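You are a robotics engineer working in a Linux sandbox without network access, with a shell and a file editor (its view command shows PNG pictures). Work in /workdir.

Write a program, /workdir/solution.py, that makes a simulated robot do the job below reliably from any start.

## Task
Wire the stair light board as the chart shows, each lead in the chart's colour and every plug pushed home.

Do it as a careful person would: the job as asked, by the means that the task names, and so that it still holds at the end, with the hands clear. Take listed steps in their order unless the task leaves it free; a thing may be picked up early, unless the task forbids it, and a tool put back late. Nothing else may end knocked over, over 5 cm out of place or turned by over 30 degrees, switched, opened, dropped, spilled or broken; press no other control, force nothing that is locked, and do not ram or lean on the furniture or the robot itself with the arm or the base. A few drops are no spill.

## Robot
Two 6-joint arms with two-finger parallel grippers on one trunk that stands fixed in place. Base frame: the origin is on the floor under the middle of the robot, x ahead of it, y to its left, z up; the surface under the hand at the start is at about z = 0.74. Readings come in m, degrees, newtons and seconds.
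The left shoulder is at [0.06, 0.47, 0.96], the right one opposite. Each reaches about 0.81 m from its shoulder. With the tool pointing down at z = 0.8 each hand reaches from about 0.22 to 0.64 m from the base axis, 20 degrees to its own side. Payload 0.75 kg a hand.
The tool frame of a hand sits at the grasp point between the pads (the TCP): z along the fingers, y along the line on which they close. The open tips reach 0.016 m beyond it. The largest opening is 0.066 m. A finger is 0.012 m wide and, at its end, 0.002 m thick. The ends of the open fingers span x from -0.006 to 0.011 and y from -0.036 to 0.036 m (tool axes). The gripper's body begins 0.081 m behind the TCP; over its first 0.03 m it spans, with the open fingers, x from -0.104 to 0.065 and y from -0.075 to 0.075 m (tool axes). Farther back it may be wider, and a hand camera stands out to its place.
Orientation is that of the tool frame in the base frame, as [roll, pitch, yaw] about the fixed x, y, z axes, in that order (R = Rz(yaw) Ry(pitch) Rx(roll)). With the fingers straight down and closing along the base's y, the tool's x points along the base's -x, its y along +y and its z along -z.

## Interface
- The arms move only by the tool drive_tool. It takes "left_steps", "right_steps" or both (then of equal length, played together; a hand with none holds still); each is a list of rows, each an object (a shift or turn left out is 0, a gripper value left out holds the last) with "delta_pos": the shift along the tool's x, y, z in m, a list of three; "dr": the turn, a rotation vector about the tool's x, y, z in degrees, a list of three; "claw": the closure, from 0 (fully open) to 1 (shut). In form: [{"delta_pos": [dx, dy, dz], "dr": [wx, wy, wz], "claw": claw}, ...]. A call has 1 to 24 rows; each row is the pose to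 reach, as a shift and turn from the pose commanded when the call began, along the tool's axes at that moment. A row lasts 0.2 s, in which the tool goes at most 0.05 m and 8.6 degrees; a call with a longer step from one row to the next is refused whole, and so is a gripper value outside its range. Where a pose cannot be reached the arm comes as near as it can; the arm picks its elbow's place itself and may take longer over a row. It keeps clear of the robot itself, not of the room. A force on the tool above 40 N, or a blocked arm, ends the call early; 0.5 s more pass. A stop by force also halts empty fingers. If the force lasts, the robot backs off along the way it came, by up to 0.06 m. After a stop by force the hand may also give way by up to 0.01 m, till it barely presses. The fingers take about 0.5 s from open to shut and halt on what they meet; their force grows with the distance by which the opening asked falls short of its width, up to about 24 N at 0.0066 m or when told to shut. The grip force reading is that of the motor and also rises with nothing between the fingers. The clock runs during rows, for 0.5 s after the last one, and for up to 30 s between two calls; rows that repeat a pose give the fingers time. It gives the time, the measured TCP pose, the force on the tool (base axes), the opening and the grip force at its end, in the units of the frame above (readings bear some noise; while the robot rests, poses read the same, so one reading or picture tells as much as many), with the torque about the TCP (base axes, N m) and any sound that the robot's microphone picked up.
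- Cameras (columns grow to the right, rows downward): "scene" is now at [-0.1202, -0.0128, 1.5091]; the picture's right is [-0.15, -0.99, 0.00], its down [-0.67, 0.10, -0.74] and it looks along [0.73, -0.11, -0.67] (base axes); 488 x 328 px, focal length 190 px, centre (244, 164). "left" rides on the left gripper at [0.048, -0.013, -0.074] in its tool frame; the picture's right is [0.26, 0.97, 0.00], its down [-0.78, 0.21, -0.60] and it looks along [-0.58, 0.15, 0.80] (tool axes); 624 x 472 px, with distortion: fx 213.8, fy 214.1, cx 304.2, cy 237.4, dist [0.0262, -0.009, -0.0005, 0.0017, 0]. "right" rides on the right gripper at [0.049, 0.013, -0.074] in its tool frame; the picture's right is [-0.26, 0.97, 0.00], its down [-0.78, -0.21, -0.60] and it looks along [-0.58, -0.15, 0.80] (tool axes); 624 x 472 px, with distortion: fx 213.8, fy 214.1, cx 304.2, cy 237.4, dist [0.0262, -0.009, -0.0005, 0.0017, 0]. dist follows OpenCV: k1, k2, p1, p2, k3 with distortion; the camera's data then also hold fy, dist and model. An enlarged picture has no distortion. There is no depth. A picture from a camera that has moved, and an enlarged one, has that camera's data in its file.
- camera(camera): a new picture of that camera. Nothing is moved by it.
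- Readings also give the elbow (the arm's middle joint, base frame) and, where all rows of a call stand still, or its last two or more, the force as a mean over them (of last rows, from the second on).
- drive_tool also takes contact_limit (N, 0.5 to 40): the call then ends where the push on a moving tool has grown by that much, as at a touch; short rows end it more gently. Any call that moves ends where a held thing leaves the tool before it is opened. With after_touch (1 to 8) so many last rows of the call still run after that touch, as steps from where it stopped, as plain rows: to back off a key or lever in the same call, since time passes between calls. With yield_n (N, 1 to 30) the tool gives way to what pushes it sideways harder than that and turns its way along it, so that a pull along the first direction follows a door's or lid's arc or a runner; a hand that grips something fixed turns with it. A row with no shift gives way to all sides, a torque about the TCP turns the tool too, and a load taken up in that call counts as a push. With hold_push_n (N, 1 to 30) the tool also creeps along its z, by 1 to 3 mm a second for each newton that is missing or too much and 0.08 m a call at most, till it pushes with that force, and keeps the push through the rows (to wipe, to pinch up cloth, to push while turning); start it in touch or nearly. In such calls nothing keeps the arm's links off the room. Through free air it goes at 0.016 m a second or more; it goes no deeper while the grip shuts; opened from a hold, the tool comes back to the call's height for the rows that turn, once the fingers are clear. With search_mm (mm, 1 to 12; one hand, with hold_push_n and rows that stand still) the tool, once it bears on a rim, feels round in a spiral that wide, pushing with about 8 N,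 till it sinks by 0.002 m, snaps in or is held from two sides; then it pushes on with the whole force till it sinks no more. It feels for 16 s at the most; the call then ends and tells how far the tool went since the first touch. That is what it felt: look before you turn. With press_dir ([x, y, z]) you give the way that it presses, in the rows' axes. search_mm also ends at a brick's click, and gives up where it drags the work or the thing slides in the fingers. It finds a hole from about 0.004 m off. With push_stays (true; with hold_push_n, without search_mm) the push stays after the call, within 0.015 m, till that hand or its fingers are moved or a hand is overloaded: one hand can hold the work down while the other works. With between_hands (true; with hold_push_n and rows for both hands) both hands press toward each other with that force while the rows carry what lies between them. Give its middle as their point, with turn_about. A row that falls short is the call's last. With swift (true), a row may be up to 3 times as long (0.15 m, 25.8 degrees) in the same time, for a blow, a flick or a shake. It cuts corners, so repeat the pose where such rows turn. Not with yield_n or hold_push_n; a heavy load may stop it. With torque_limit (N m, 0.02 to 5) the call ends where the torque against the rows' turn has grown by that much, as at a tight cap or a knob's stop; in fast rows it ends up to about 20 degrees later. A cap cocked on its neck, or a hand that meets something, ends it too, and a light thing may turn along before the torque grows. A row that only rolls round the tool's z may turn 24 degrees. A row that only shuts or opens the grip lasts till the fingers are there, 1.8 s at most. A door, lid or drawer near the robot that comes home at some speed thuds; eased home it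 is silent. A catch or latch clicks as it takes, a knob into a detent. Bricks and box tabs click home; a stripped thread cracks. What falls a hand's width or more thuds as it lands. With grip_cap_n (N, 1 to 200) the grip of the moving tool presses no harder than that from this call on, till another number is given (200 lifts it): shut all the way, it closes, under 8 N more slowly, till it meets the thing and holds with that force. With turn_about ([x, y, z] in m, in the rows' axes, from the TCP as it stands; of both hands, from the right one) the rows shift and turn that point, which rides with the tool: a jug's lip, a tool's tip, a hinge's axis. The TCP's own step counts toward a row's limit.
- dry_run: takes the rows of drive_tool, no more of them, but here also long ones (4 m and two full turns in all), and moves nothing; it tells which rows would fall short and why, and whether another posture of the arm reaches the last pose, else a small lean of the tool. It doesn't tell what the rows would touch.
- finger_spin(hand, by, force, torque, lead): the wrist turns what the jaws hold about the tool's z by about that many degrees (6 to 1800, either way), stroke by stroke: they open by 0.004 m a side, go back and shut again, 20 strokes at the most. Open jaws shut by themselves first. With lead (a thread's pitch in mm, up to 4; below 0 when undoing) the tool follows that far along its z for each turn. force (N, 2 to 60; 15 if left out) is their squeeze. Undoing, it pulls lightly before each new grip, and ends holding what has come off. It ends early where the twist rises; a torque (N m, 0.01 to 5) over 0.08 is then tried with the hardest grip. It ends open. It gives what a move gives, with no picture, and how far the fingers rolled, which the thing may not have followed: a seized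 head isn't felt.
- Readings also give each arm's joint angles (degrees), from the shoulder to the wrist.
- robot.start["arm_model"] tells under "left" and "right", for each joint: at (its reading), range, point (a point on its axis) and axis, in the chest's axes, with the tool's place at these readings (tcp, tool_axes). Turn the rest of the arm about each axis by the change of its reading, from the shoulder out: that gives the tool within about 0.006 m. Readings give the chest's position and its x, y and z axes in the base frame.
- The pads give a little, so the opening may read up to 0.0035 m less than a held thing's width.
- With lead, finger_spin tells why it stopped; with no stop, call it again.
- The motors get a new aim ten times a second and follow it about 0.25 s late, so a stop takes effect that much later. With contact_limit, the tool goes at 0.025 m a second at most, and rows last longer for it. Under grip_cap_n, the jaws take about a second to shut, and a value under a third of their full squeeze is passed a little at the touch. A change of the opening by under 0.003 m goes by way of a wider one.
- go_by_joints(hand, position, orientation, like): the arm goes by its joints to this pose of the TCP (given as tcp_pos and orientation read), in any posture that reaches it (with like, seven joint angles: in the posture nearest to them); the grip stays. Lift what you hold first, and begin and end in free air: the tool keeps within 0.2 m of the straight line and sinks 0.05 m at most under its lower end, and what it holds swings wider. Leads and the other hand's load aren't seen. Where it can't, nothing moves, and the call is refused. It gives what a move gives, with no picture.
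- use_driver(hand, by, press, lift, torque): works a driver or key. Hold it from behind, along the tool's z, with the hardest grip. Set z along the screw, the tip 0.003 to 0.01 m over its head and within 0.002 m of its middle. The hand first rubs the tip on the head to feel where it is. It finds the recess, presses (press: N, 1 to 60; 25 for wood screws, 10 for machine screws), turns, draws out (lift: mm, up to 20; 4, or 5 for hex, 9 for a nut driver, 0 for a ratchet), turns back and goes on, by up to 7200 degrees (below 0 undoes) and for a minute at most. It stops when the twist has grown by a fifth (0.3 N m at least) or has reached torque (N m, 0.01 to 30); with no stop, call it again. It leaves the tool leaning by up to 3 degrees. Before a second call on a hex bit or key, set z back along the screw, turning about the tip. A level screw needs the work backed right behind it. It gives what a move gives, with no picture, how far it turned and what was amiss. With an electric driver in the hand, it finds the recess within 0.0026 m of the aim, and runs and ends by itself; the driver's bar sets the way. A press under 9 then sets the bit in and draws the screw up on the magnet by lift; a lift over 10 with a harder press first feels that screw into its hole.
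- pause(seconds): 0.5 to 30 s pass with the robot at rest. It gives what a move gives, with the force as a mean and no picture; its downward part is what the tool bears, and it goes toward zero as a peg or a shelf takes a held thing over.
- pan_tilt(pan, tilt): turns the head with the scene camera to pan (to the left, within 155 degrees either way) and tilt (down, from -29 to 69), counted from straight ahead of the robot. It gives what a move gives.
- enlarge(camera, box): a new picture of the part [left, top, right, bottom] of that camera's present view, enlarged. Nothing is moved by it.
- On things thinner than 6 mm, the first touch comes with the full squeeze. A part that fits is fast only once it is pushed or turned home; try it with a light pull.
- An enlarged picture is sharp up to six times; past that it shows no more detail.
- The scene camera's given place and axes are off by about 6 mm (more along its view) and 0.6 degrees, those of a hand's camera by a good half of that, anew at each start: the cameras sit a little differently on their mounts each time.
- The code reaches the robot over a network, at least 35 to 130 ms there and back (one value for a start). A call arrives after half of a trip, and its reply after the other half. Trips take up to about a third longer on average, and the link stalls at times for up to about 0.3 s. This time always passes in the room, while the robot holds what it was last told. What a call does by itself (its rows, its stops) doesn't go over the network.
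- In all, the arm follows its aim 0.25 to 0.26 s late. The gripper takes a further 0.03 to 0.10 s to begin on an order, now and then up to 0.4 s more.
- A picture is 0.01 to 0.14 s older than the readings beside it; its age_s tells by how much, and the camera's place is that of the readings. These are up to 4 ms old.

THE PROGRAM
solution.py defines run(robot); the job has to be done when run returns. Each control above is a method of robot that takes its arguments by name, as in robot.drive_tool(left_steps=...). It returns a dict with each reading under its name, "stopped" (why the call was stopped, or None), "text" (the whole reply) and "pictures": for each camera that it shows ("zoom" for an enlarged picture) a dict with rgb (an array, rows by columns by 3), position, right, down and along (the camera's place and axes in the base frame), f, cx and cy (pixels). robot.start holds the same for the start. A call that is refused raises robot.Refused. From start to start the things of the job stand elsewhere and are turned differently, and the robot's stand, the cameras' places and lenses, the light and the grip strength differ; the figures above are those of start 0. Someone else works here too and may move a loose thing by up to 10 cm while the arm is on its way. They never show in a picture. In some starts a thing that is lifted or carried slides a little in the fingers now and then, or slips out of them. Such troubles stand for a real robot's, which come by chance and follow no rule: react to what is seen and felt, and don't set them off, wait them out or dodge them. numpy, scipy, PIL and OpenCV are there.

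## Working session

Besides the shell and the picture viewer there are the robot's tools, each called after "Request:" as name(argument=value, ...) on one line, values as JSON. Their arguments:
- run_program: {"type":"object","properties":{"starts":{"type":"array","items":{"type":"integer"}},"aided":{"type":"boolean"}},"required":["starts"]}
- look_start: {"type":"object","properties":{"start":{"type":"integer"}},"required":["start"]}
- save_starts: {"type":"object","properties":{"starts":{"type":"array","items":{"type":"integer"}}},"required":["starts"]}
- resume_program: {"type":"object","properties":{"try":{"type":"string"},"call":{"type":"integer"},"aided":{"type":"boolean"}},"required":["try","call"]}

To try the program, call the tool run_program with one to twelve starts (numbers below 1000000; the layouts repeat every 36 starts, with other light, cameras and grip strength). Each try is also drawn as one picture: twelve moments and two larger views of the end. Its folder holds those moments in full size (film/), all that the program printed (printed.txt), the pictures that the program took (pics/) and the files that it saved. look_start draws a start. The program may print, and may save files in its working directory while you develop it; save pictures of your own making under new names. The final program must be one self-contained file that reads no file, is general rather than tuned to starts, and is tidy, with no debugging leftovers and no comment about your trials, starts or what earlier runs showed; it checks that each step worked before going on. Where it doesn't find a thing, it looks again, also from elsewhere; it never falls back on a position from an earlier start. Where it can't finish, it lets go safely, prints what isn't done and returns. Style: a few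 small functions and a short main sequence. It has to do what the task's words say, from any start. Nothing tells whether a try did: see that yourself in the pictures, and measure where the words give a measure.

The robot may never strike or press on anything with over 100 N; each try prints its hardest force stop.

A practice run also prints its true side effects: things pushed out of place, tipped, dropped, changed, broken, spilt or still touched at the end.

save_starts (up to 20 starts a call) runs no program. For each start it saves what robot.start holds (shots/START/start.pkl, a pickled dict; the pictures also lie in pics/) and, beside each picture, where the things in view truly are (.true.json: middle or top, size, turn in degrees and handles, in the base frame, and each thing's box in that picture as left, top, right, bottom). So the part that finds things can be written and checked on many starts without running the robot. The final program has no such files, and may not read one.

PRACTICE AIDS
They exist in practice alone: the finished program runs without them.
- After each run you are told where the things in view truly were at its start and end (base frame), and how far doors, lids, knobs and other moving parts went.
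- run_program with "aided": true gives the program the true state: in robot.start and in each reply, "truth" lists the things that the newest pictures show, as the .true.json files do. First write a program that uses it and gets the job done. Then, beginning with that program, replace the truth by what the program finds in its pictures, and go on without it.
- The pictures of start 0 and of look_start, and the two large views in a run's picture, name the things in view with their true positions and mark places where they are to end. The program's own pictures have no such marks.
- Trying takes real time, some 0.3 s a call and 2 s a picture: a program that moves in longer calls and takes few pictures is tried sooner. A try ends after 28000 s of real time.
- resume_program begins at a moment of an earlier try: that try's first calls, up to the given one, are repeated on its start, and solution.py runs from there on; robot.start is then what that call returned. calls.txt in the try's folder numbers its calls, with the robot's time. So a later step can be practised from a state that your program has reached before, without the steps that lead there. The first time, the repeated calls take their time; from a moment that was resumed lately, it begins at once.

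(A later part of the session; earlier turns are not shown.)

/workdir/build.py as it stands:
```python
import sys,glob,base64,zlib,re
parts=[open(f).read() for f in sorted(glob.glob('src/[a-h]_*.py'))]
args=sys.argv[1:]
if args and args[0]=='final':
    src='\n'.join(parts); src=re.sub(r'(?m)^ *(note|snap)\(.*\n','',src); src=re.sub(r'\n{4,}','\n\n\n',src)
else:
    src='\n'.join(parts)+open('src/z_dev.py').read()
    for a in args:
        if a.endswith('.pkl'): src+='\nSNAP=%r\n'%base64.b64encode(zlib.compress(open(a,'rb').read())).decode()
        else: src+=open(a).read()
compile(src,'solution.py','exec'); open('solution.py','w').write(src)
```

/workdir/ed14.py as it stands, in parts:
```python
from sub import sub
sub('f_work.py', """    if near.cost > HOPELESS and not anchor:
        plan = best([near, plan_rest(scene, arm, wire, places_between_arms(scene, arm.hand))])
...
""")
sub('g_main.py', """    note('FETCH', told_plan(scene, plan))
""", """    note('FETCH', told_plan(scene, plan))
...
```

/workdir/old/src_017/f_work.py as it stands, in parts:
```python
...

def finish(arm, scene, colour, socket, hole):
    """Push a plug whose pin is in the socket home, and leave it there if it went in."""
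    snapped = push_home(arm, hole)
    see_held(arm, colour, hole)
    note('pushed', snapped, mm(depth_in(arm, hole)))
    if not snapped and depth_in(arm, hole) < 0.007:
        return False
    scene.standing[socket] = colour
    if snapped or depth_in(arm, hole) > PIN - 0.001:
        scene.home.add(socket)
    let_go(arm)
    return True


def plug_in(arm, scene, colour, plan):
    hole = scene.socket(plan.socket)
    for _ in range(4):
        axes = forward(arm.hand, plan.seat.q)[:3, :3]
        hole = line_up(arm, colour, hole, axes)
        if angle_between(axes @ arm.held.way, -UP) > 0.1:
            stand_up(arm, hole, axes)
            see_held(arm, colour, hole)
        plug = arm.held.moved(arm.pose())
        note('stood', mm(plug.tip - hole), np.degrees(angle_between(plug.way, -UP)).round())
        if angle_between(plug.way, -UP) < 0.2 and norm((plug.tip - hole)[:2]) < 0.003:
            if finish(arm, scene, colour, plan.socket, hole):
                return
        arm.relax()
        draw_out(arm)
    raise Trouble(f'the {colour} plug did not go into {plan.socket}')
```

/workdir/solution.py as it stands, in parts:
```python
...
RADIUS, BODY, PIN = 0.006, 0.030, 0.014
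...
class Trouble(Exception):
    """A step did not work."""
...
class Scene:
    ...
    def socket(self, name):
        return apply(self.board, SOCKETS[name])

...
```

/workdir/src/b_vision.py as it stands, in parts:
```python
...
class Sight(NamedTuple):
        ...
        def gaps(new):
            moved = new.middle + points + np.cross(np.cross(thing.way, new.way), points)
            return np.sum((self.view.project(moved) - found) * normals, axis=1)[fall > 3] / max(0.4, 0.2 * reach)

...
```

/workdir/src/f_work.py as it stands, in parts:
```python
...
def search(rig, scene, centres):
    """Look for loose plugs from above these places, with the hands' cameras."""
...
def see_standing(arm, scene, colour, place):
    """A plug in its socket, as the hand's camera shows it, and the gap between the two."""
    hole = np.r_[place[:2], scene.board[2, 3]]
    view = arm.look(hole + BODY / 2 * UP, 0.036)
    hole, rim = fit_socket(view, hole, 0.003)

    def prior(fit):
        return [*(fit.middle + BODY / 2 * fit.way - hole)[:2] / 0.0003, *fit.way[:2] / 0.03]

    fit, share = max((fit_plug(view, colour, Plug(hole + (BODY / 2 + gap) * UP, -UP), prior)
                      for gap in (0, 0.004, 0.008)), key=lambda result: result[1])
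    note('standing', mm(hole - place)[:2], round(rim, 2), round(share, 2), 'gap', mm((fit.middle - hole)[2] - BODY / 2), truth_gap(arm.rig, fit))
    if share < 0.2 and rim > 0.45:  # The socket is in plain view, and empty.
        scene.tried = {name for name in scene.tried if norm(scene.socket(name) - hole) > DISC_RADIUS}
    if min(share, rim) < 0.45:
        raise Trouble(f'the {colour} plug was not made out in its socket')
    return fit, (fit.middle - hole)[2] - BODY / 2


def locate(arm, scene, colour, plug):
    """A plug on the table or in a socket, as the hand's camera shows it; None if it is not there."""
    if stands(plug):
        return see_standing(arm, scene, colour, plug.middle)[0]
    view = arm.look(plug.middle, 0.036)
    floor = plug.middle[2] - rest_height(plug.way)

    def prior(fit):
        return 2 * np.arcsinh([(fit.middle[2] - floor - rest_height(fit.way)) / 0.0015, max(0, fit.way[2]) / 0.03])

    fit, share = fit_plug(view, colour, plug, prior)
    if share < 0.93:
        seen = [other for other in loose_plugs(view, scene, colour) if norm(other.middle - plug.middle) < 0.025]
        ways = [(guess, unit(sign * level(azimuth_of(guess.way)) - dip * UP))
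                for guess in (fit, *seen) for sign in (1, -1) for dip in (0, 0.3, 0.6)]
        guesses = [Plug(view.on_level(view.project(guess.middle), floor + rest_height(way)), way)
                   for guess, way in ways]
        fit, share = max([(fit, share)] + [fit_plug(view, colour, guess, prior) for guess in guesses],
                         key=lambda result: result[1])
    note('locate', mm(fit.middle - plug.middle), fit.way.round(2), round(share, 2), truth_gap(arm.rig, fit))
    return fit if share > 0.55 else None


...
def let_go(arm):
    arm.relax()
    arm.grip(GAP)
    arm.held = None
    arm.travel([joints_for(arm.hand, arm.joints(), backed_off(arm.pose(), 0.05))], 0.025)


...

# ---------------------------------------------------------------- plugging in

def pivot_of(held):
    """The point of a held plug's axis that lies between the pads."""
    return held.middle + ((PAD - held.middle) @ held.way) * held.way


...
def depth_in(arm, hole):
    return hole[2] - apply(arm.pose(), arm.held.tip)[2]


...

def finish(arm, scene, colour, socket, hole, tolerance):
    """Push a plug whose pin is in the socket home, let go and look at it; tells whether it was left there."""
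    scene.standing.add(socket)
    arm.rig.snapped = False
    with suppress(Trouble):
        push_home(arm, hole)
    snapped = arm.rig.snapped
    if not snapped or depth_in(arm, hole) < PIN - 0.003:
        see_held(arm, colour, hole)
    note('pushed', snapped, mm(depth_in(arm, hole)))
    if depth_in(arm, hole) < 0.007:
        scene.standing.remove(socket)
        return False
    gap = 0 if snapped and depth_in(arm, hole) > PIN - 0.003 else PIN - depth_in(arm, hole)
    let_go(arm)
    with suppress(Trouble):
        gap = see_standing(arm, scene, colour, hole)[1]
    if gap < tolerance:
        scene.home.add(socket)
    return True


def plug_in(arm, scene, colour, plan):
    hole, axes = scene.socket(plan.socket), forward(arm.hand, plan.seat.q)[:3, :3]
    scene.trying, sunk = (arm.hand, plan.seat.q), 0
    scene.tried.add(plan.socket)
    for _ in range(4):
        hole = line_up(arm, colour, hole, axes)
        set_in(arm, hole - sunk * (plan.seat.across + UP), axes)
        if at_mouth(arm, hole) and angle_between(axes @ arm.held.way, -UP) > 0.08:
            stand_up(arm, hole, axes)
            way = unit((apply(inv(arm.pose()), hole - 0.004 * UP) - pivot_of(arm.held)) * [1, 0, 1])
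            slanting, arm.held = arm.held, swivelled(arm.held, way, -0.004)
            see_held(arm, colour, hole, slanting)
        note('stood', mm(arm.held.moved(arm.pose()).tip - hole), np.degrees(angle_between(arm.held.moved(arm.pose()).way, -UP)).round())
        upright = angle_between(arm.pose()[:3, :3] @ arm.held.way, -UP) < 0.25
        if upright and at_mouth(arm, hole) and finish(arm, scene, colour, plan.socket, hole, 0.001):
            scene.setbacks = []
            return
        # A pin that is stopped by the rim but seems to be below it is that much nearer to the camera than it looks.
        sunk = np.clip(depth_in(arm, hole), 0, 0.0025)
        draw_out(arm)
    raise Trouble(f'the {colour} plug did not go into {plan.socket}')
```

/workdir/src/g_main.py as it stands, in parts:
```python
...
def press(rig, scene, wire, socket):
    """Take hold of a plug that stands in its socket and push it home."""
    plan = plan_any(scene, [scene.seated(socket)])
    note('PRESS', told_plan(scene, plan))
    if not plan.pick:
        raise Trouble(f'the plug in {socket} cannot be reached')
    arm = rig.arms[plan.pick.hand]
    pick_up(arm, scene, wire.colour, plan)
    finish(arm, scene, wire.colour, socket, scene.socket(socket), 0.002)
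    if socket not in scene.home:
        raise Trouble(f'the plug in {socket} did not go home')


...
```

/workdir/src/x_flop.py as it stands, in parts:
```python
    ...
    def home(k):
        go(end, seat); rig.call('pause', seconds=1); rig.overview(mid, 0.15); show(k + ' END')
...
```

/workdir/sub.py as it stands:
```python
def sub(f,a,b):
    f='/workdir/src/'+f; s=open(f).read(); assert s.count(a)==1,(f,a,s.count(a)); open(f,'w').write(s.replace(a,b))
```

View /workdir/v/a.png

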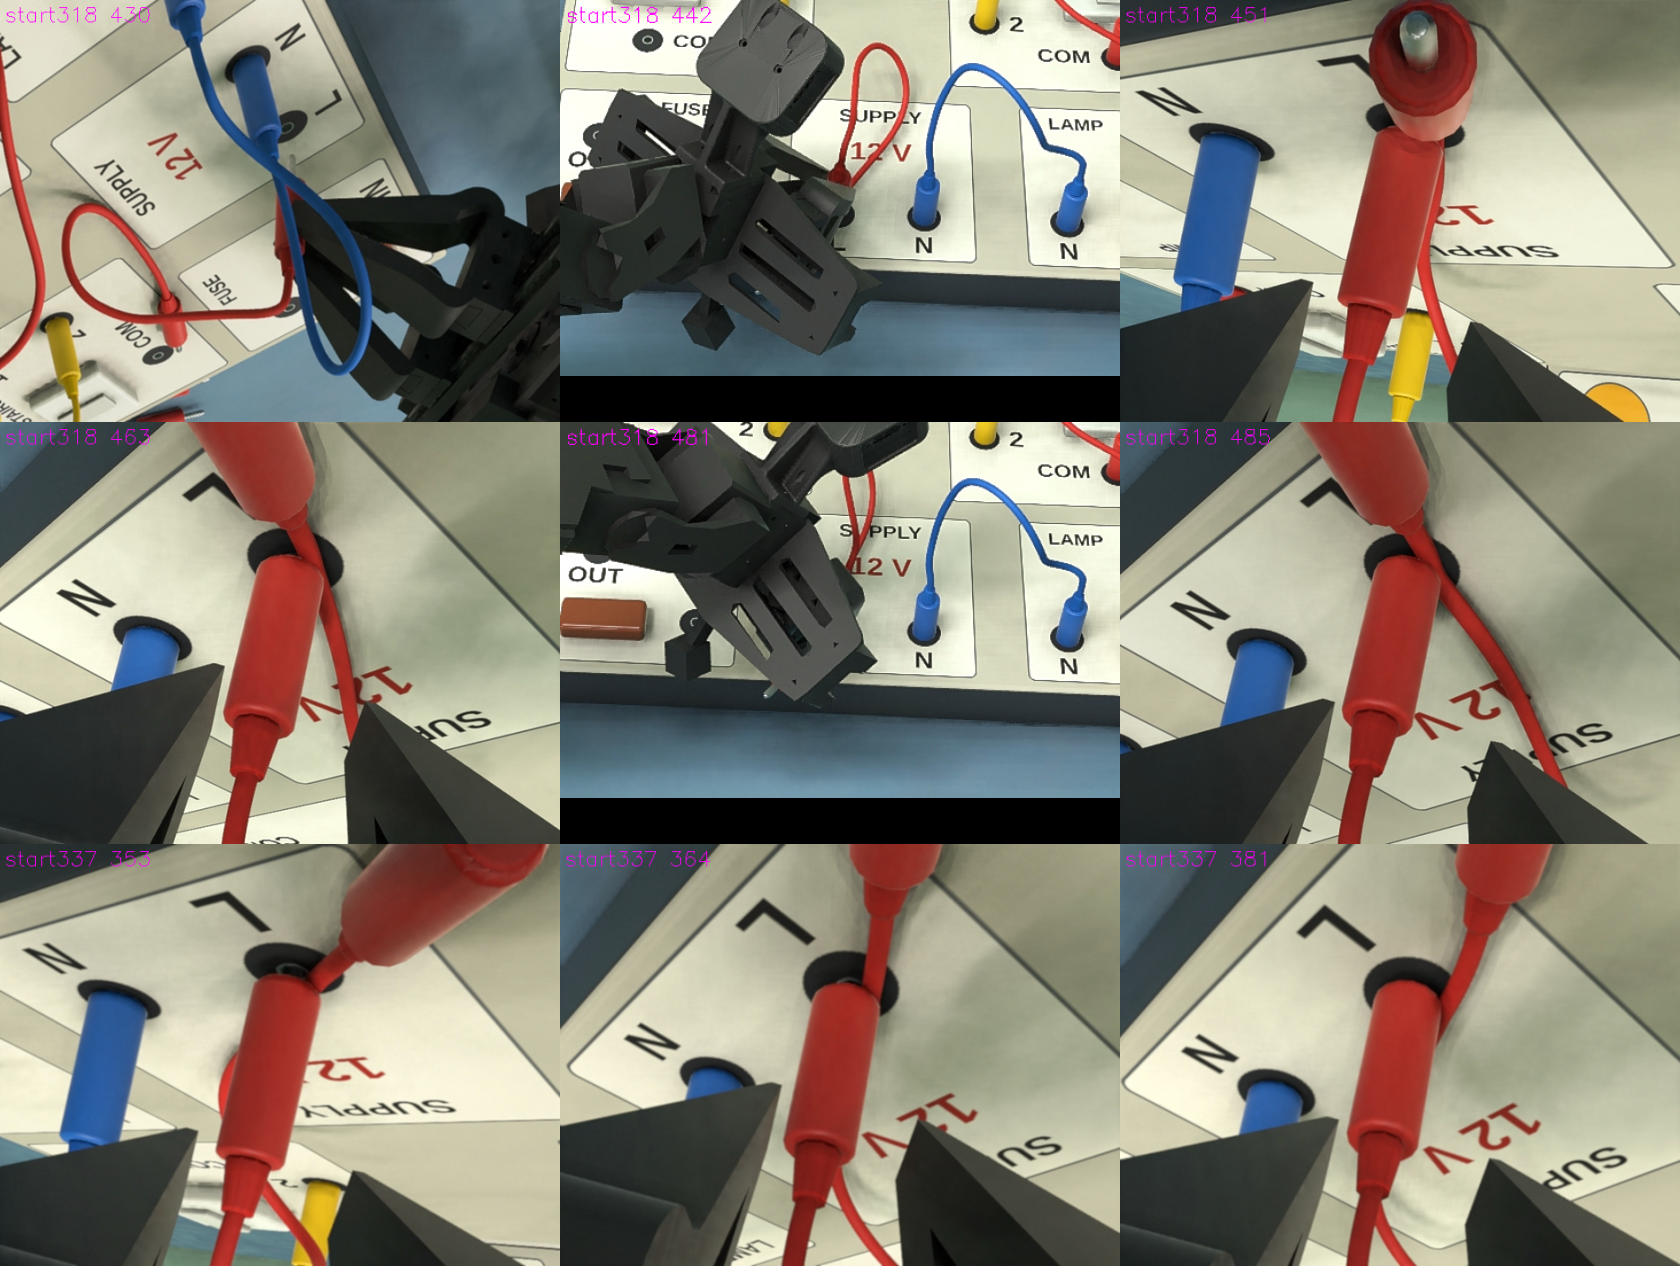

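```bash
cd /workdir && cat src/e_plan.py
```

```text
# ---------------------------------------------------------------- planning

PAD, GAP = np.array([0.0025, 0, 0.0105]), 0.02
TETHER, LANDINGS = 0.22, (0.095, 0.12, 0.145)
RISKY, HOPELESS = 10, 25

# Where the free plug's pin hangs when a lead is held by its other plug.
HANG_AHEAD, HANG_DROP = 0.05, 0.215

ANY_ANGLE = range(50, 141, 10)


def block(x, y, z, step=0.01):
    """Points on the faces of a box."""
    ticks = [np.linspace(low, high, 2 + int((high - low) / step)) for low, high in (x, y, z)]
    points = np.stack(np.meshgrid(*ticks), -1).reshape(-1, 3)
    return points[np.any((points == points.min(axis=0)) | (points == points.max(axis=0)), axis=1)]


# The right hand with some room round it: fingers, rail, the two cameras and the body.
FINGERS = np.array([[x, side * y, 0.016 - t] for t in np.linspace(0, 0.09, 16) for side in (-1, 1)
                    for x in np.linspace(-0.006 - 0.14 * t, 0.011 + 0.12 * t, 4)
                    for y in (GAP / 2, GAP / 2 + 0.002 + 0.41 * t)])
HAND_POINTS = np.concatenate([
    FINGERS, block((-0.039, 0.039), (-0.079, 0.079), (-0.11, -0.077)),
    block((0.035, 0.07), (-0.007, 0.033), (-0.1, -0.068)), block((-0.116, -0.03), (-0.029, 0.029), (-0.135, -0.09)),
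    block((-0.045, 0.045), (-0.045, 0.045), (-0.245, -0.11), 0.02)])


class Grasp(NamedTuple):
    """How a hand takes a plug: the way that the fingers cross it and their angle to its pin."""
    cost: float
    hand: str
    across: np.ndarray
    angle: float
    q: np.ndarray


class Plan(NamedTuple):
    """A plug, how it is picked up, how it is held in its socket, and where the lead's other plug is laid."""
    cost: float
    plug: Plug = None
    pick: Grasp = None
    socket: str = None
    seat: Grasp = None
    trail: np.ndarray = None


def best(plans):
    return min(plans, key=lambda plan: plan.cost, default=Plan(np.inf))


def crowding(hand, pose, obstacles):
    """The cost of the hand's being at this pose among the things on the table."""
    points = apply(pose @ MIRROR[hand], HAND_POINTS) + 0.0015 * UP
    hard, soft, cables = (np.maximum(height_at(heights, points) - points[:, 2], 0) for heights in obstacles)
    return HOPELESS * (hard.max() > 0) + 200 * hard.max() + norm(soft) / 0.05 + min(norm(cables) / 0.015, 12)


def grasp_pose(scene, plug, across, angle):
    """The tool's pose on a plug, a little behind its middle, and how far the floor keeps the pads off its axis."""
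    across = unit(across - (across @ plug.way) * plug.way)
    z = np.cos(angle) * plug.way + np.sin(angle) * across
    x = np.sin(angle) * plug.way - np.cos(angle) * across
    axes = np.array([x, np.cross(z, x), z]).T
    pose = frame(plug.middle - 0.005 * plug.way - axes @ PAD, axes)
    floor = min(scene.floor(plug.middle), plug.middle[2] - RADIUS)
    lift = max(0, floor + 0.0005 - apply(pose, FINGERS)[:, 2].min()) / max(0.5, -across[2])
    return shifted(pose, -lift * across), lift


def grasps(scene, hand, plug, obstacles, choices):
    """Those of the choices, each a cost, a way across and an angle, that the hand can take."""
    found, sunk = [], max(0, scene.floor(plug.middle) + RADIUS - plug.middle[2]) * UP
    for cost, across, angle in choices:
        pose, lift = grasp_pose(scene, plug, across, angle)
        q = inverse(hand, pose)
        if leeway(q) > 4 and lift < 0.0055:
            cost += crowding(hand, shifted(pose, sunk), obstacles) + (lift / 0.0035) ** 4
            cost += (8 / leeway(q)) ** 2 + np.exp(-(q[4] / 0.15) ** 2)
            cost += sum(2 * np.exp(-norm(q - failed) ** 2 / 0.1) for by, failed in scene.setbacks if by == hand)
            found += [Grasp(cost, hand, across, angle, q)] * bool(cost < HOPELESS)
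    return found


def upright_grasps(scene, hand, plug, obstacles):
    """The grasps with which a hand can push on a standing plug; best along the arm, where it is stiff."""
    return grasps(scene, hand, plug, obstacles, [
        ((swing / 35) ** 2 + ((angle - 40) / 25) ** 2,
         level(bearing(hand, plug.middle) + np.radians(swing)), np.radians(angle))
        for swing in range(-75, 76, 15) for angle in range(30, 56, 5)])


def picks(scene, hand, plug, obstacles, angles=range(60, 111, 10)):
    """The grasps with which a hand can take a plug that lies, or one that stands in a socket."""
    if stands(plug):
        return upright_grasps(scene, hand, plug, obstacles)
    down = unit(plug.way[2] * plug.way - UP)
    return grasps(scene, hand, plug, obstacles, [
        ((roll / 16) ** 2, turn(np.radians(roll) * plug.way) @ down, np.radians(angle))
        for roll in (0, -8, 8, -16, 16) for angle in angles])


def heading(grasp):
    """The azimuth in which the cable leaves the hand, counted on through the turns of the wrist."""
    q = grasp.q
    rough = MIRROR[grasp.hand][1, 1] * (q[0] - q[5] - q[3] * np.cos(q[4]))
    return rough + wrapped(azimuth_of(forward(grasp.hand, q)[:3, 1]) - np.pi / 2 - rough)


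def pair_up(scene, plug, picks, socket, seats, anchor=None):
    """The pick and the seat that go best together: with little to tip, and no cable wound round the hand."""
    if not picks or not seats:
        return Plan(np.inf)
    tipping = np.abs(np.subtract.outer([g.angle for g in picks], [g.angle for g in seats]))
    costs = np.add.outer([g.cost for g in picks], [g.cost for g in seats])
    costs += (tipping / np.radians(30)) ** 2 + HOPELESS * (tipping > np.radians(51))
    if anchor:
        before, after = (azimuth_of(scene.socket(anchor) - end) for end in (plug.middle, scene.socket(socket)))
        first, last = (np.array([heading(g) for g in group]) for group in (picks, seats))
        wound = np.subtract.outer(wrapped(before - first) + first + wrapped(after - before), last)
        costs += np.minimum((wound / 2.2) ** 4, 8)
    i, j = np.unravel_index(costs.argmin(), costs.shape)
    return Plan(costs[i, j], plug, picks[i], socket, seats[j])


def openings(scene, sockets, also=()):
    """For each hand and each of the sockets, the grasps with which it could push a plug in there."""
    plugs = {socket: scene.seated(socket) for socket in sockets}
    return [(hand, socket, upright_grasps(scene, hand, plug, scene.obstacles(plug, also)))
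            for hand in HANDS for socket, plug in plugs.items()]


def plan_into(scene, plug, openings, obstacles, anchor=None):
    """How a plug best goes through one of the openings."""
    options = {hand: picks(scene, hand, plug, obstacles) for hand in {hand for hand, _, seats in openings if seats}}
    return best(pair_up(scene, plug, options[hand], socket, seats, anchor) for hand, socket, seats in openings if seats)


def lying_at(scene, point, way):
    return Plug(np.r_[point[:2], scene.floor(point) + RADIUS], way)


def roughness(scene, plug, obstacles):
    """The cost of what stands or falls away round a place where a plug is to lie."""
    axes = np.array([plug.way, np.cross(UP, plug.way), UP])
    around = plug.middle + block((-0.03, 0.03), (-0.02, 0.02), (0, 0), 0.005) @ axes
    heights = np.maximum(height_at(obstacles.hard, around), height_at(obstacles.cables, around))
    steps = np.abs(heights - (plug.middle[2] - RADIUS))
    return np.mean(np.minimum(steps / 0.001, 15)) + HOPELESS * (plug.middle[0] < scene.near_edge())


def entanglement(scene, plug):
    """The cost of laying a plug down on or near the leads that lie on the table."""
    leads = [other.middle - back * other.way for _, other in scene.loose for back in (0, 0.04, 0.08, 0.12)]
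    return max((6 * np.exp(-(norm(point - plug.middle) / 0.045) ** 2) for point in leads), default=0)


def trails(scene, socket, other):
    """The cost of each way in which a lead may trail from its first socket, wherever about there its plug lands."""
    onward, ways = openings(scene, [other], [socket]), [level(np.radians(angle)) for angle in range(0, 360, 20)]
    others = np.maximum(scene.obstacles(scene.seated(socket)).soft, scene.cables)
    costs = np.zeros((len(ways), len(LANDINGS)))
    for (i, way), (j, distance) in itertools.product(enumerate(ways), enumerate(LANDINGS)):
        plug = lying_at(scene, scene.socket(socket) + distance * way, way)
        obstacles = scene.obstacles(plug, [socket])
        crossed = height_at(others, scene.socket(socket) + np.outer(np.linspace(0.02, distance + 0.05, 40), way))
        costs[i, j] = (roughness(scene, plug, obstacles) + entanglement(scene, plug)
                       + 200 * np.mean(np.maximum(crossed - BOARD_Z - 0.015, 0)))
        if costs[i, j] < HOPELESS:
            costs[i, j] += plan_into(scene, plug, onward, obstacles, socket).cost
    costs = np.minimum(costs, HOPELESS) @ [0.25, 0.45, 0.3]
    return list(zip((costs + (np.roll(costs, 1) + np.roll(costs, -1)) / 2) / 4, ways))


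def touch_down(scene, socket, seat, trail):
    """Where the pads are when the hanging plug of a lead that is to trail this way touches down."""
    landing = scene.socket(socket) + 0.145 * trail
    return np.r_[landing[:2], scene.floor(landing) + HANG_DROP] - HANG_AHEAD * seat.across


def plan_first(scene, wire, plugs):
    """How a lead with these plugs best goes into one of the wire's sockets, its other plug being laid down handy."""
    after = scene.without(plugs)
    options = {socket: trails(after, socket, other) for socket, other in itertools.permutations(wire.ends)}
    by_the_stand = apply(scene.board, wire.middle)[0] < STAND_EDGE + 0.09

    def trail_for(socket, seat):
        def strain(way):
            reach = norm(touch_down(scene, socket, seat, way) - shoulder(seat.hand))
            return (angle_between(way, seat.across) / 2) ** 6 + (max(0, reach - 0.68) / 0.025) ** 2

        return min(((cost + strain(way), way) for cost, way in options[socket]), key=lambda option: option[0])

    def rated(socket, seat):
        far_hand = MIRROR[seat.hand][1, 1] * wire.middle[0] < -0.005
        # A loop that is begun at its outer end gets a twist that topples it toward the stand.
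        topples = abs(SOCKETS[socket][0]) > abs(wire.middle[0]) and by_the_stand
        return seat._replace(cost=seat.cost + trail_for(socket, seat)[0] + 3 * far_hand + 7 * topples)

    choices = [(hand, socket, [rated(socket, seat) for seat in seats])
               for hand, socket, seats in openings(after, wire.ends)]
    plan = best(plan_into(scene, plug, choices, scene.obstacles(plug)) for plug in plugs)
    return plan._replace(trail=trail_for(plan.socket, plan.seat)[1]) if plan.seat else plan


def side_by_side(plug, other):
    return norm(other.middle - plug.middle) < 0.06


def leads_of(plugs):
    """The plugs in groups: those that lie side by side belong to one lead."""
    groups = {tuple(side_by_side(plug, other) for other in plugs) for plug in plugs}
    return [list(itertools.compress(plugs, group)) for group in groups]


def plan_any(scene, plugs):
    """The easiest way to get hold of one of these plugs."""
    return best(Plan(grasp.cost, plug, grasp) for plug in plugs for hand in HANDS
                for grasp in picks(scene, hand, plug, scene.obstacles(plug), ANY_ANGLE))


def plan_rest(scene, arm, wire, places):
    """At which of these places the held plug is best laid down, to be taken up again for the wire."""
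    anchor = scene.anchor(wire)
    onward = openings(scene, [end for end in wire.ends if end != anchor])
    held = angle_between(arm.held.way, UP)
    angles = [angle for angle in ANY_ANGLE if -6 < angle - np.degrees(held) < 45]
    plans = []
    for plug in places:
        obstacles = scene.obstacles(plug)
        options = picks(scene, arm.hand, plug, obstacles, angles)
        if options:
            cost = roughness(scene, plug, obstacles)
            cost += min(plan_into(scene, plug, onward, obstacles, anchor).cost, HOPELESS)
            plans += [Plan(cost + grasp.cost + 4 * (grasp.angle - held) ** 2 + norm(grasp.q - arm.joints()),
                           plug, grasp) for grasp in options]
    return best(plans)


def places_round(scene, centre):
    return [lying_at(scene, centre + distance * way, way)
            for distance in LANDINGS for way in map(level, np.radians(range(0, 360, 20)))]


def places_between_arms(scene, hand):
    """Where one hand may leave a plug for the other, the cable trailing toward the first."""
    return [lying_at(scene, np.array([x, y, 0]), level(-MIRROR[hand][1, 1] * np.radians(angle)))
            for x in scene.near_edge() + np.arange(0.001, 0.22, 0.02)
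            for y in np.linspace(-0.08, 0.08, 5) for angle in (90, 130)]
```

```bash
cd /workdir && cat > t90.py <<'E'
import re,glob,collections
import numpy as np
rows=[]; gaps=[]
for f in sorted(glob.glob('runs/0[34]*_start*/notes.txt')):
    tag=f.split('/')[1]
    if int(tag[:3])<33: continue
    plan=None; g=[]
    for l in open(f):
        m=re.search(r'standing .*\] ([\d.]+) ([\d.]+) gap (-?[\d.]+)(?: TRUE d\[(.*)\] z([\d.]+))?',l)
        if m:
            g.append(float(m[3]))
            if m[5] and max(abs(float(x)) for x in m[4].split())<15: gaps.append((float(m[3]),float(m[5]),tag))
        m=re.search(r'(PLAN|LAY AGAIN) ([\d.]+) (\w+) .* -> (.*) b(\d+) sw(-?\d+) \(.*\) L\[(.*)\]',l)
        if m: plan=(m[4],m[3],m[5],m[6],tuple(round(float(x)) for x in m[7].split())); g=[]
        m=re.search(r'LANDED \(array\(\[(.*)\]\), np.float64\((.*)\), np.float64\((.*)\)\)',l)
        if m and plan:
            rows.append((plan,tag,[round(float(x)) for x in m[1].split(',')],float(m[2]),float(m[3]),g)); plan=None; g=[]
G=np.array([(a,b) for a,b,_ in gaps])
for z in sorted(set(G[:,1])):
    s=G[G[:,1]==z,0]; print(z,len(s),np.percentile(s,[0,1,5,50,95,99,100]).round(1))
print([x for x in gaps if x[1]<0.7895 and x[0]>0.7])
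c=collections.defaultdict(list)
for r in rows: c[r[0][:2]].append(r)
for k,v in sorted(c.items()):
    print(k,len(v),'short',sum(bool(r[5]) and r[5][0]>1 for r in v),'near',sum(r[3]<50 for r in v))
for r in rows:
    if r[0][0] in('supply L',) or (r[5] and r[5][0]>1) or r[3]<45: print(r)
E
python3 t90.py
```

```text
0.782 5 [-10.5 -10.3  -9.4  -0.8   1.8   2.    2.1]
0.788 156 [-0.5 -0.3 -0.2  0.   0.2  0.3  0.4]
0.789 603 [-0.6 -0.4 -0.2  0.1  0.4  0.6  0.9]
0.79 9 [1.  1.  1.  1.4 1.9 2.  2. ]
0.791 25 [2.  2.  2.2 2.5 3.1 3.1 3.1]
0.792 12 [3.2 3.2 3.3 3.5 3.8 3.9 3.9]
0.793 8 [4.1 4.1 4.1 4.7 5.1 5.1 5.1]
0.794 2 [5.7 5.7 5.7 5.8 6.  6.  6. ]
0.795 4 [6.5 6.5 6.5 6.7 7.2 7.3 7.3]
0.797 1 [9. 9. 9. 9. 9. 9. 9.]
0.798 1 [9.2 9.2 9.2 9.2 9.2 9.2 9.2]
0.799 3 [10.  10.  10.  10.5 10.8 10.8 10.8]
[(0.9, 0.789, '036_start91'), (2.1, 0.782, '041_start320'), (0.8, 0.789, '041_start322'), (0.8, 0.789, '042_start316')]
('downstairs 1', 'left') 38 short 2 near 0
('downstairs 2', 'left') 29 short 2 near 0
('downstairs COM', 'left') 26 short 0 near 0
('fuse IN', 'left') 33 short 0 near 0
('fuse IN', 'right') 2 short 0 near 0
('fuse OUT', 'left') 40 short 0 near 0
('lamp L', 'right') 24 short 0 near 0
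('lamp N', 'right') 31 short 1 near 0
('supply L', 'left') 35 short 4 near 4
('supply L', 'right') 3 short 0 near 0
('supply N', 'right') 53 short 2 near 4
('upstairs 1', 'right') 30 short 3 near 0
('upstairs 2', 'right') 41 short 1 near 2
('upstairs COM', 'left') 3 short 0 near 0
('upstairs COM', 'right') 39 short 1 near 0
(('supply L', 'left', '35', '-45', (19, 20)), '033_start56', [36, 27, 6], 128.7, 103.0, [0.2])
(('supply L', 'left', '50', '-30', (17, 20)), '033_start68', [-8, -6, 6], 83.0, 106.0, [0.2])
(('supply L', 'left', '55', '15', (-117, -23)), '034_start36', [-100, -66, 6], 81.4, -149.0, [0.2])
(('downstairs 1', 'left', '55', '-15', (10, -1)), '034_start39', [31, 3, 6], 125.7, -87.0, [6.0, 5.7, 0.1])
(('supply L', 'left', '50', '15', (-117, -24)), '034_start39', [-154, -4, 6], 156.9, 177.0, [-0.4])
(('supply L', 'left', '45', '15', (-116, -21)), '034_start41', [-94, -3, 6], 111.0, 165.0, [-0.1])
(('supply L', 'left', '40', '15', (-102, -5)), '034_start43', [-90, -13, 6], 101.9, 163.0, [-0.1, -0.1])
(('supply L', 'left', '35', '-30', (18, 20)), '034_start47', [15, 18, 6], 112.7, 102.0, [-0.1])
(('supply N', 'right', '45', '45', (-17, 20)), '034_start47', [0, -62, 6], 34.5, -33.0, [3.7, 3.0, 2.9, 3.3, 0.1])
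(('supply L', 'left', '35', '-30', (21, 18)), '034_start55', [37, 18, 6], 121.4, 92.0, [-0.2])
(('downstairs 1', 'left', '50', '-15', (56, 76)), '034_start58', [8, 39, 6], 84.7, -54.0, [1.4, 1.1, 0.2])
(('upstairs 1', 'right', '55', '15', (20, -17)), '034_start62', [45, 19, 6], 74.6, -97.0, [3.5, 3.5, 1.0])
(('supply L', 'left', '35', '-30', (18, 20)), '038_start155', [13, 16, 6], 109.4, 110.0, [0.2])
(('supply L', 'left', '35', '-30', (24, 18)), '038_start160', [33, 12, 6], 114.0, 94.0, [0.3])
(('supply L', 'left', '35', '-30', (21, 18)), '038_start163', [26, 7, 6], 106.1, 97.0, [0.0])
(('supply N', 'right', '35', '15', (65, 18)), '038_start163', [54, -114, 6], 41.8, -21.0, [-0.6])
(('supply L', 'left', '35', '-45', (19, 19)), '038_start164', [43, 45, 6], 148.6, 106.0, [0.2])
(('supply L', 'left', '35', '-15', (18, 20)), '038_start207', [67, 71, 6], 182.2, 87.0, [0.2])
(('supply L', 'left', '45', '0', (-102, -6)), '038_start74', [-65, -86, 6], 43.3, -176.0, [-0.1])
(('supply L', 'left', '50', '15', (-106, -9)), '038_start84', [-82, -82, 6], 60.5, -168.0, [0.2])
(('supply L', 'left', '35', '-30', (18, 20)), '040_start155', [30, 42, 6], 140.0, 108.0, [0.2])
(('supply L', 'left', '35', '-30', (21, 18)), '040_start163', [31, 35, 6], 134.6, 99.0, [-0.1])
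(('supply L', 'left', '55', '15', (-115, -20)), '040_start301', [-63, -95, 6], 42.0, -161.0, [2.8, 2.4, 0.0])
(('supply L', 'left', '40', '-45', (57, -4)), '040_start304', [66, 42, 6], 157.4, 98.0, [0.2])
(('supply L', 'left', '55', '15', (-115, -20)), '041_start301', [-76, -84, 6], 54.2, -178.0, [0.0])
(('upstairs 1', 'right', '55', '15', (20, -17)), '041_start314', [46, 24, 6], 69.5, -95.0, [3.5, 3.4, 2.5, 2.4, 3.3, 3.3, 3.0, 2.9, 3.7, 3.9, 0.3])
(('supply L', 'left', '30', '-15', (17, 20)), '041_start315', [29, 71, 6], 167.1, 105.0, [-0.1])
(('supply L', 'left', '50', '15', (-119, -26)), '041_start316', [-115, 18, 6], 141.6, 170.0, [-0.0])
(('supply L', 'left', '55', '15', (-101, -4)), '041_start318', [-81, -59, 6], 66.4, -161.0, [0.0])
(('upstairs COM', 'right', '50', '0', (242, 48)), '041_start318', [230, 52, -29], 108.2, -36.0, [2.3, 2.2, 0.2])
(('downstairs 2', 'left', '55', '-15', (39, -17)), '041_start319', [65, -22, 6], 139.8, -72.0, [5.1, 5.0, 0.3])
(('supply L', 'left', '55', '15', (-119, -27)), '041_start319', [-124, 2, 6], 136.3, -176.0, [0.2])
(('supply L', 'left', '50', '15', (-118, -25)), '041_start322', [0, -167, -29], 86.7, -90.0, [0.1])
(('upstairs 1', 'right', '40', '15', (20, -17)), '042_start314', [42, -1, 6], 95.0, -93.0, [3.6, 0.4])
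(('lamp N', 'right', '55', '0', (-17, -63)), '042_start316', [-76, -84, 6], 170.6, -152.0, [5.4, 4.7, 0.1])
(('supply L', 'left', '50', '15', (-119, -26)), '042_start316', [-110, -25, 6], 108.5, 177.0, [0.1])
(('supply L', 'left', '50', '-30', (17, 20)), '042_start320', [-74, -21, 6], 85.3, 134.0, [0.7])
(('supply L', 'left', '55', '15', (-117, -24)), '042_start324', [-136, -6, 6], 140.7, -175.0, [0.3])
(('supply L', 'left', '45', '0', (-102, -6)), '042_start326', [-98, -12, 6], 107.4, 158.0, [-0.0])
(('supply L', 'left', '55', '15', (-117, -24)), '042_start327', [-123, -2, 6], 132.7, 175.0, [-0.1])
(('upstairs 2', 'right', '55', '0', (-47, -3)), '042_start329', [33, 51, 6], 26.6, -105.0, [5.0, 5.1, 0.5])
(('supply N', 'right', '55', '0', (104, -8)), '042_start329', [74, 11, 6], 111.7, 19.0, [4.4, 4.4, 0.1])
(('supply L', 'left', '55', '15', (-101, -4)), '043_start318', [-43, -115, 6], 34.9, -128.0, [2.4, 2.3, 1.5])
(('supply L', 'left', '35', '15', (-102, -5)), '043_start326', [-85, -14, 6], 96.8, 145.0, [2.6, 2.4, -0.2])
(('supply L', 'left', '35', '-30', (18, 20)), '043_start335', [38, 34, 6], 136.0, 103.0, [0.4])
(('supply N', 'right', '35', '30', (-17, 20)), '043_start335', [24, -65, 6], 23.6, 21.0, [0.2])
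(('upstairs 2', 'right', '45', '15', (-42, -13)), '043_start335', [37, 69, 6], 33.3, -180.0, [-0.0])
(('supply L', 'left', '50', '15', (-106, -9)), '043_start336', [-108, 7, 6], 128.7, 167.0, [0.0])
(('supply L', 'left', '55', '15', (-115, -20)), '043_start337', [-64, -106, 6], 46.1, -148.0, [3.6, 3.2, 1.3])
(('supply L', 'right', '35', '45', (-90, 4)), '043_start340', [-105, 38, 12], 151.2, 87.0, [-0.3])
(('downstairs 2', 'left', '55', '-15', (37, -20)), '043_start360', [55, -52, 6], 148.8, -78.0, [6.7, 6.7, -0.1])
(('supply L', 'right', '55', '-30', (-117, -24)), '043_start360', [-111, -64, 6], 92.3, -149.0, [0.1])
(('supply L', 'right', '50', '30', (-95, 1)), '043_start366', [-74, 16, 6], 116.2, 94.0, [0.0])
```

```bash
cd /workdir && cat > t91.py <<'E'
import re,glob,collections
import numpy as np
R=[]
for f in sorted(glob.glob('runs/0[34]*_start*/notes.txt')):
    tag=f.split('/')[1]
    if int(tag[:3])<33: continue
    L=open(f).read().split('\n'); kind=None
    for i,l in enumerate(L):
        m=re.search(r'\] (PLAN|PRESS|LAY AGAIN)',l)
        if m: kind=m[1]+('1' if ' L[' in l else '')
        m=re.search(r'\[(\d+)\] pushed (\w+) (-?[\d.]+)',l)
        if m:
            n=re.search(r'standing .*\] ([\d.]+) ([\d.]+) gap (-?[\d.]+)(?: TRUE d\[(.*)\] z([\d.]+))?',L[i+1])
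            if n: R.append((tag,int(m[1]),kind,m[2],float(m[3]),float(n[1]),float(n[2]),float(n[3]),n[5]))
print(len(R))
print('unseen'); [print(r) for r in R if min(r[5],r[6])<0.5]
print('short'); [print(r) for r in R if r[7]>=0.7]
d=np.array([r[4] for r in R if r[7]<0.7 and r[3]=='True']); print(np.percentile(d,[0,1,5,25,50,95]))
print(sum(r[7]<0.7 and r[3]=='False' for r in R))
E
python3 t91.py; grep -n "PIN\b" src/a_head.py src/b_vision.py | head -4
```

```text
924
unseen
('033_start56', 528, 'PRESS', 'True', 15.1, 0.47, 0.52, -0.7, '0.789')
('034_start41', 299, 'PLAN', 'True', 13.4, 0.42, 0.91, 0.2, '0.789')
('034_start58', 447, 'PLAN1', 'True', 13.6, 0.48, 0.9, 0.3, '0.789')
('034_start63', 241, 'PRESS', 'True', 14.4, 0.45, 0.78, -0.6, '0.789')
('034_start71', 249, 'PLAN1', 'True', 14.3, 0.43, 0.85, -0.0, '0.788')
('036_start88', 258, 'PLAN', 'True', 13.5, 0.23, 0.3, -0.1, '0.789')
('038_start207', 126, 'PLAN', 'True', 14.6, 0.45, 0.25, 0.1, '0.789')
('038_start78', 167, 'PLAN1', 'True', 14.1, 0.3, 0.77, -0.0, '0.789')
('038_start86', 261, 'PLAN1', 'True', 13.5, 0.45, 0.92, 0.3, '0.789')
('040_start155', 219, 'PLAN', 'True', 13.9, 0.43, 0.7, -0.2, '0.789')
('040_start302', 275, 'PLAN1', 'True', 12.7, 0.35, 0.79, 0.4, '0.789')
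('042_start320', 352, 'PLAN', 'True', 14.2, 0.35, 0.67, 0.1, '0.789')
('042_start326', 455, 'PLAN1', 'True', 14.0, 0.3, 0.78, 0.3, '0.789')
('042_start329', 335, 'PLAN1', 'True', 13.3, 0.43, 0.83, -0.1, '0.789')
('042_start330', 159, 'PLAN1', 'True', 13.9, 0.25, 0.77, 0.2, '0.789')
('043_start318', 447, 'PLAN1', 'True', 12.6, 0.47, 0.69, 2.4, '0.791')
('043_start333', 248, 'PLAN1', 'True', 13.5, 0.3, 0.79, 0.4, '0.788')
('043_start337', 377, 'PRESS', 'False', 12.5, 0.48, 0.84, 1.3, '0.790')
('043_start366', 205, 'PLAN', 'True', 14.1, 0.33, 0.81, 0.2, '0.789')
short
('033_start56', 504, 'PLAN', 'False', 10.5, 0.77, 0.69, 2.9, '0.789')
('034_start39', 83, 'PLAN1', 'False', 8.1, 1.0, 0.9, 6.0, '0.794')
('034_start47', 606, 'PLAN1', 'False', 11.2, 0.68, 0.88, 3.7, '0.789')
('034_start47', 635, 'PRESS', 'False', 11.7, 0.7, 0.81, 2.9, '0.789')
('034_start58', 138, 'PLAN1', 'False', 11.4, 0.73, 0.92, 1.4, '0.790')
('034_start62', 81, 'PLAN1', 'True', 12.3, 0.73, 0.88, 3.5, '0.792')
('034_start62', 109, 'PRESS', 'False', 10.9, 0.72, 0.89, 1.0, '0.790')
('034_start63', 216, 'PLAN', 'False', 20.9, 0.98, 0.91, 9.2, '0.798')
('036_start119', 210, 'PLAN', 'False', 10.1, 0.73, 0.98, 3.0, '0.788')
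('036_start88', 87, 'PLAN1', 'False', 12.0, 0.73, 0.92, 2.4, '0.791')
('036_start91', 124, 'PLAN', 'True', 13.5, 0.73, 0.84, 0.9, '0.789')
('036_start92', 318, 'PLAN', 'False', 10.9, 0.78, 0.72, 5.5, '0.789')
('036_start99', 83, 'PLAN1', 'True', 15.3, 0.73, 0.66, 0.7, '0.746')
('037_start124', 265, 'PLAN', 'False', 8.1, 0.77, 0.75, 6.5, '0.789')
('037_start128', 217, 'PLAN', 'False', 7.1, 0.65, 0.58, 6.5, '0.795')
('037_start171', 215, 'PLAN', 'False', 10.4, 0.72, 0.7, 2.4, '0.789')
('038_start160', 223, 'PLAN', 'False', 8.9, 0.72, 0.89, 3.7, '0.789')
('038_start163', 529, 'PLAN', 'False', 11.4, 0.73, 0.97, 2.2, '0.791')
('038_start164', 215, 'PLAN', 'True', 13.3, 0.85, 0.89, 1.7, '0.789')
('038_start207', 477, 'PLAN', 'False', 9.8, 0.93, 0.94, 10.8, '0.799')
('040_start301', 391, 'PLAN1', 'True', 12.5, 0.5, 0.76, 2.8, '0.791')
('040_start305', 130, 'PLAN', 'False', 9.8, 0.82, 0.69, 4.1, '0.793')
('041_start314', 89, 'PLAN1', 'False', 13.6, 0.72, 0.91, 3.5, '0.792')
('041_start314', 120, 'PRESS', 'True', 12.6, 0.58, 0.88, 2.5, '0.791')
('041_start314', 151, 'PRESS', 'False', 11.7, 0.63, 0.86, 3.3, '0.792')
('041_start314', 182, 'PRESS', 'False', 11.7, 0.57, 0.89, 3.0, '0.791')
('041_start314', 214, 'PRESS', 'False', 11.9, 0.6, 0.9, 3.7, '0.792')
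('041_start318', 572, 'PLAN1', 'False', 11.8, 0.75, 0.89, 2.3, '0.791')
('041_start319', 222, 'PLAN1', 'False', 8.9, 1.0, 0.9, 5.1, '0.793')
('041_start319', 545, 'PLAN', 'False', 12.1, 0.77, 0.68, 1.4, '0.790')
('041_start320', 302, 'PLAN1', 'True', 13.6, 0.67, 0.74, 2.6, '0.791')
('041_start322', 124, 'PLAN', 'True', 13.5, 0.73, 0.98, 0.8, '0.789')
('042_start314', 82, 'PLAN1', 'True', 13.5, 0.58, 0.91, 3.1, '0.791')
('042_start314', 112, 'PRESS', 'False', 11.7, 0.6, 0.9, 3.6, '0.792')
('042_start314', 210, 'PLAN', 'False', 12.5, 0.75, 0.98, 2.3, '0.791')
('042_start316', 124, 'PLAN', 'True', 13.4, 0.75, 0.88, 0.8, '0.789')
('042_start316', 300, 'PLAN1', 'False', 9.0, 0.9, 0.62, 5.4, '0.789')
('042_start320', 306, 'PLAN1', 'True', 15.1, 0.73, 0.82, 0.7, '0.789')
('042_start329', 168, 'PLAN1', 'False', 8.7, 0.93, 0.88, 5.0, '0.793')
('042_start329', 425, 'PLAN1', 'False', 8.6, 0.92, 0.94, 4.4, '0.793')
('043_start318', 215, 'PLAN', 'False', 11.9, 0.75, 0.92, 2.0, '0.790')
('043_start318', 447, 'PLAN1', 'True', 12.6, 0.47, 0.69, 2.4, '0.791')
('043_start318', 481, 'PRESS', 'False', 13.5, 0.52, 0.83, 1.5, '0.790')
('043_start326', 349, 'PLAN1', 'True', 12.3, 0.62, 0.86, 2.7, '0.791')
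('043_start326', 383, 'PRESS', 'False', 12.7, 0.52, 0.83, 2.6, '0.791')
('043_start337', 349, 'PLAN1', 'True', 12.7, 0.65, 0.71, 3.6, '0.792')
('043_start337', 377, 'PRESS', 'False', 12.5, 0.48, 0.84, 1.3, '0.790')
('043_start340', 127, 'PLAN', 'True', 13.4, 0.73, 0.92, 0.7, '0.789')
('043_start360', 167, 'PLAN1', 'False', 7.4, 0.93, 0.82, 6.7, '0.795')
[12.5   12.869 13.2   13.8   14.2   15.4  ]
5
src/a_head.py:36:RADIUS, BODY, PIN = 0.006, 0.030, 0.014
src/b_vision.py:185:        return self.middle + (BODY / 2 + PIN) * self.way
```

```bash
cd /workdir && grep -n "PLAN\|TROUBLE\|FETCH\|LAY AGAIN\|PUT DOWN\|PRESS\|LANDED\|STOP\|stopped" runs/043_start335/notes.txt | cut -c1-190
```

```text
4:[51] PLAN 4.6 left [0.297 0.291 0.746] th70 g0 (0.3) -> supply L b35 sw-30 (2.9) L[18. 20.]
30:[94] LANDED (array([38.1, 33.8,  6. ]), np.float64(136.0), np.float64(103.0))
31:[94] PLAN 3.2 left [0.372 0.004 0.782] th70 g0 (0.7) -> fuse IN b35 sw-30 (1.2)
57:[136] PLAN 5.0 right [ 0.398 -0.397  0.746] th70 g0 (0.4) -> supply N b35 sw30 (3.3) L[-17.  20.]
88:[191] LANDED (array([ 23.9, -65.3,   6. ]), np.float64(23.6), np.float64(21.0))
89:[191] LAY AGAIN 4.1 right [0.25  0.02  0.791] th30 g90 (0.9) -> supply N b30 sw15 (3.2) L[22. 27.]
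108:[215] STOPPED stopped in row 1 (right hand): the force on the tool passed its limit at 40 N (the readings are from after the stop); the commanded pose is now the measured one
158:[273] LANDED (array([22.4, 17.3,  6. ]), np.float64(105.5), np.float64(66.0))
159:[273] PLAN 4.3 right [0.355 0.02  0.782] th80 g0 (1.0) -> lamp N b35 sw30 (1.0)
184:[305] TROUBLE the blue plug has slipped in the fingers
188:[308] PUT DOWN 4.7 right [ 0.297 -0.062  0.782] th100 g0 (0.1)
191:[321] LANDED (array([ 66. , -54.6,   6. ]), np.float64(55.6), np.float64(14.0))
192:[321] PLAN 5.7 right [ 0.283 -0.024  0.782] th90 g0 (1.4) -> lamp N b50 sw45 (2.4)
220:[364] PLAN 2.2 right [ 0.427 -0.232  0.746] th80 g0 (0.1) -> upstairs 1 b55 sw0 (1.4) L[-42.  35.]
244:[404] LANDED (array([-29.9,   3.7,   6. ]), np.float64(124.8), np.float64(-91.0))
245:[404] PLAN 1.3 left [0.341 0.072 0.782] th80 g0 (0.1) -> downstairs 1 b55 sw0 (0.4)
269:[441] PLAN 5.8 left [0.407 0.376 0.746] th70 g0 (0.4) -> downstairs 2 b50 sw-15 (5.0) L[55. 24.]
292:[492] LANDED (array([ 26.4, -53.9,   6. ]), np.float64(129.4), np.float64(-91.0))
293:[492] LAY AGAIN 4.7 right [0.382 0.101 0.791] th30 g90 (0.4) -> upstairs 2 b40 sw15 (4.2) L[-42. -13.]
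309:[515] STOPPED stopped in row 1 (right hand): the force on the tool passed its limit at 40 N (the readings are from after the stop); the commanded pose is now the measured one
310:[515] TROUBLE stopped in row 1 (right hand): the force on the tool passed its limit at 40 N (the readings are from after the stop); the commanded pose is now the measured one
312:[516] PUT DOWN 8.6 right [ 0.341 -0.08   0.782] th70 g0 (3.3)
315:[534] PLAN 11.9 right [ 0.377 -0.031  0.782] th70 g8 (9.1) -> upstairs 2 b45 sw15 (2.1) L[-42. -13.]
380:[619] LANDED (array([37. , 69.2,  6. ]), np.float64(33.3), np.float64(-180.0))
381:[619] PLAN 20.3 left [0.407 0.006 0.782] th100 g8 (17.5) -> downstairs 2 b55 sw-15 (0.6)
382:[619] FETCH 12.2 left [0.407 0.006 0.782] th110 g8 (12.2)
388:[634] PUT DOWN 2.6 left [0.357 0.127 0.782] th90 g0 (0.1)
391:[648] LANDED (array([-28.5,  58.5,   6. ]), np.float64(87.9), np.float64(-97.0))
392:[648] PLAN 3.0 left [0.396 0.071 0.782] th100 g0 (0.1) -> downstairs 2 b55 sw-15 (0.6)
418:[687] PLAN 4.7 left [0.489 0.431 0.746] th70 g0 (0.5) -> downstairs COM b50 sw0 (3.8) L[-229.   80.]
444:[730] LANDED (array([-242.6,  109.4,  -30. ]), np.float64(145.7), np.float64(-167.0))
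445:[730] PLAN 3.7 left [0.446 0.285 0.746] th90 g0 (0.1) -> fuse OUT b55 sw-45 (2.1)
472:[772] PLAN 4.7 right [ 0.268 -0.243  0.746] th70 g0 (0.3) -> upstairs COM b50 sw0 (3.9) L[230.  79.]
499:[814] LANDED (array([220.9,  96.8, -30. ]), np.float64(121.5), np.float64(-22.0))
500:[814] PLAN 3.9 right [ 0.435 -0.178  0.746] th90 g8 (0.7) -> lamp L b55 sw30 (1.7)
```

```bash
cd /workdir && cat > e1.py <<'E'
from sub import sub
sub('f_work.py','''    """A plug in its socket, as the hand's camera shows it, and the gap between the two."""''',
'''    """A plug in its socket, as the hand's camera shows it, the gap between the two, and whether both are plain."""''')
sub('f_work.py','''    if min(share, rim) < 0.45:
        raise Trouble(f'the {colour} plug was not made out in its socket')
    return fit, (fit.middle - hole)[2] - BODY / 2
''','''    return fit, (fit.middle - hole)[2] - BODY / 2, min(share, rim) >= 0.45
''')
sub('f_work.py','''        return see_standing(arm, scene, colour, plug.middle)[0]
''','''        fit, _, plain = see_standing(arm, scene, colour, plug.middle)
        if not plain:
            raise Trouble(f'the {colour} plug was not made out in its socket')
        return fit
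''')
sub('f_work.py','def finish(arm, scene, colour, socket, hole, tolerance):','def finish(arm, scene, colour, socket, hole):')
sub('f_work.py','''    gap = 0 if snapped and depth_in(arm, hole) > PIN - 0.003 else PIN - depth_in(arm, hole)
    let_go(arm)
    with suppress(Trouble):
        gap = see_standing(arm, scene, colour, hole)[1]
    if gap < tolerance:
        scene.home.add(socket)
''','''    felt_home = depth_in(arm, hole) > PIN - (0.003 if snapped else 0.001)
    let_go(arm)
    with suppress(Trouble):
        _, gap, plain = see_standing(arm, scene, colour, hole)
        if gap < HOME_GAP and (plain or felt_home):
            scene.home.add(socket)
''')
sub('f_work.py','plan.socket, hole, 0.001):','plan.socket, hole):')
sub('f_work.py','''# ---------------------------------------------------------------- plugging in

''','''# ---------------------------------------------------------------- plugging in

HOME_GAP = 0.00085


''')
sub('g_main.py','scene.socket(socket), 0.002)','scene.socket(socket))')
E
python3 e1.py; grep -n "see_standing\|finish(" src/*.py; cat src/x_lim.py; python3 build.py final && python3 lint.py && cp solution.py old/final_044.py; python3 build.py src/x_lim.py
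```

```text
src/f_work.py:54:def see_standing(arm, scene, colour, place):
src/f_work.py:74:        fit, _, plain = see_standing(arm, scene, colour, plug.middle)
src/f_work.py:405:def finish(arm, scene, colour, socket, hole):
src/f_work.py:421:        _, gap, plain = see_standing(arm, scene, colour, hole)
src/f_work.py:441:        if upright and at_mouth(arm, hole) and finish(arm, scene, colour, plan.socket, hole):
src/g_main.py:97:    finish(arm, scene, wire.colour, socket, scene.socket(socket))
MAXTROUBLE, MAXCALLS = 9, 1300
unused ['run', '__init__', '__init__', '__init__', '__init__']
undefined set()
1891 lines
```

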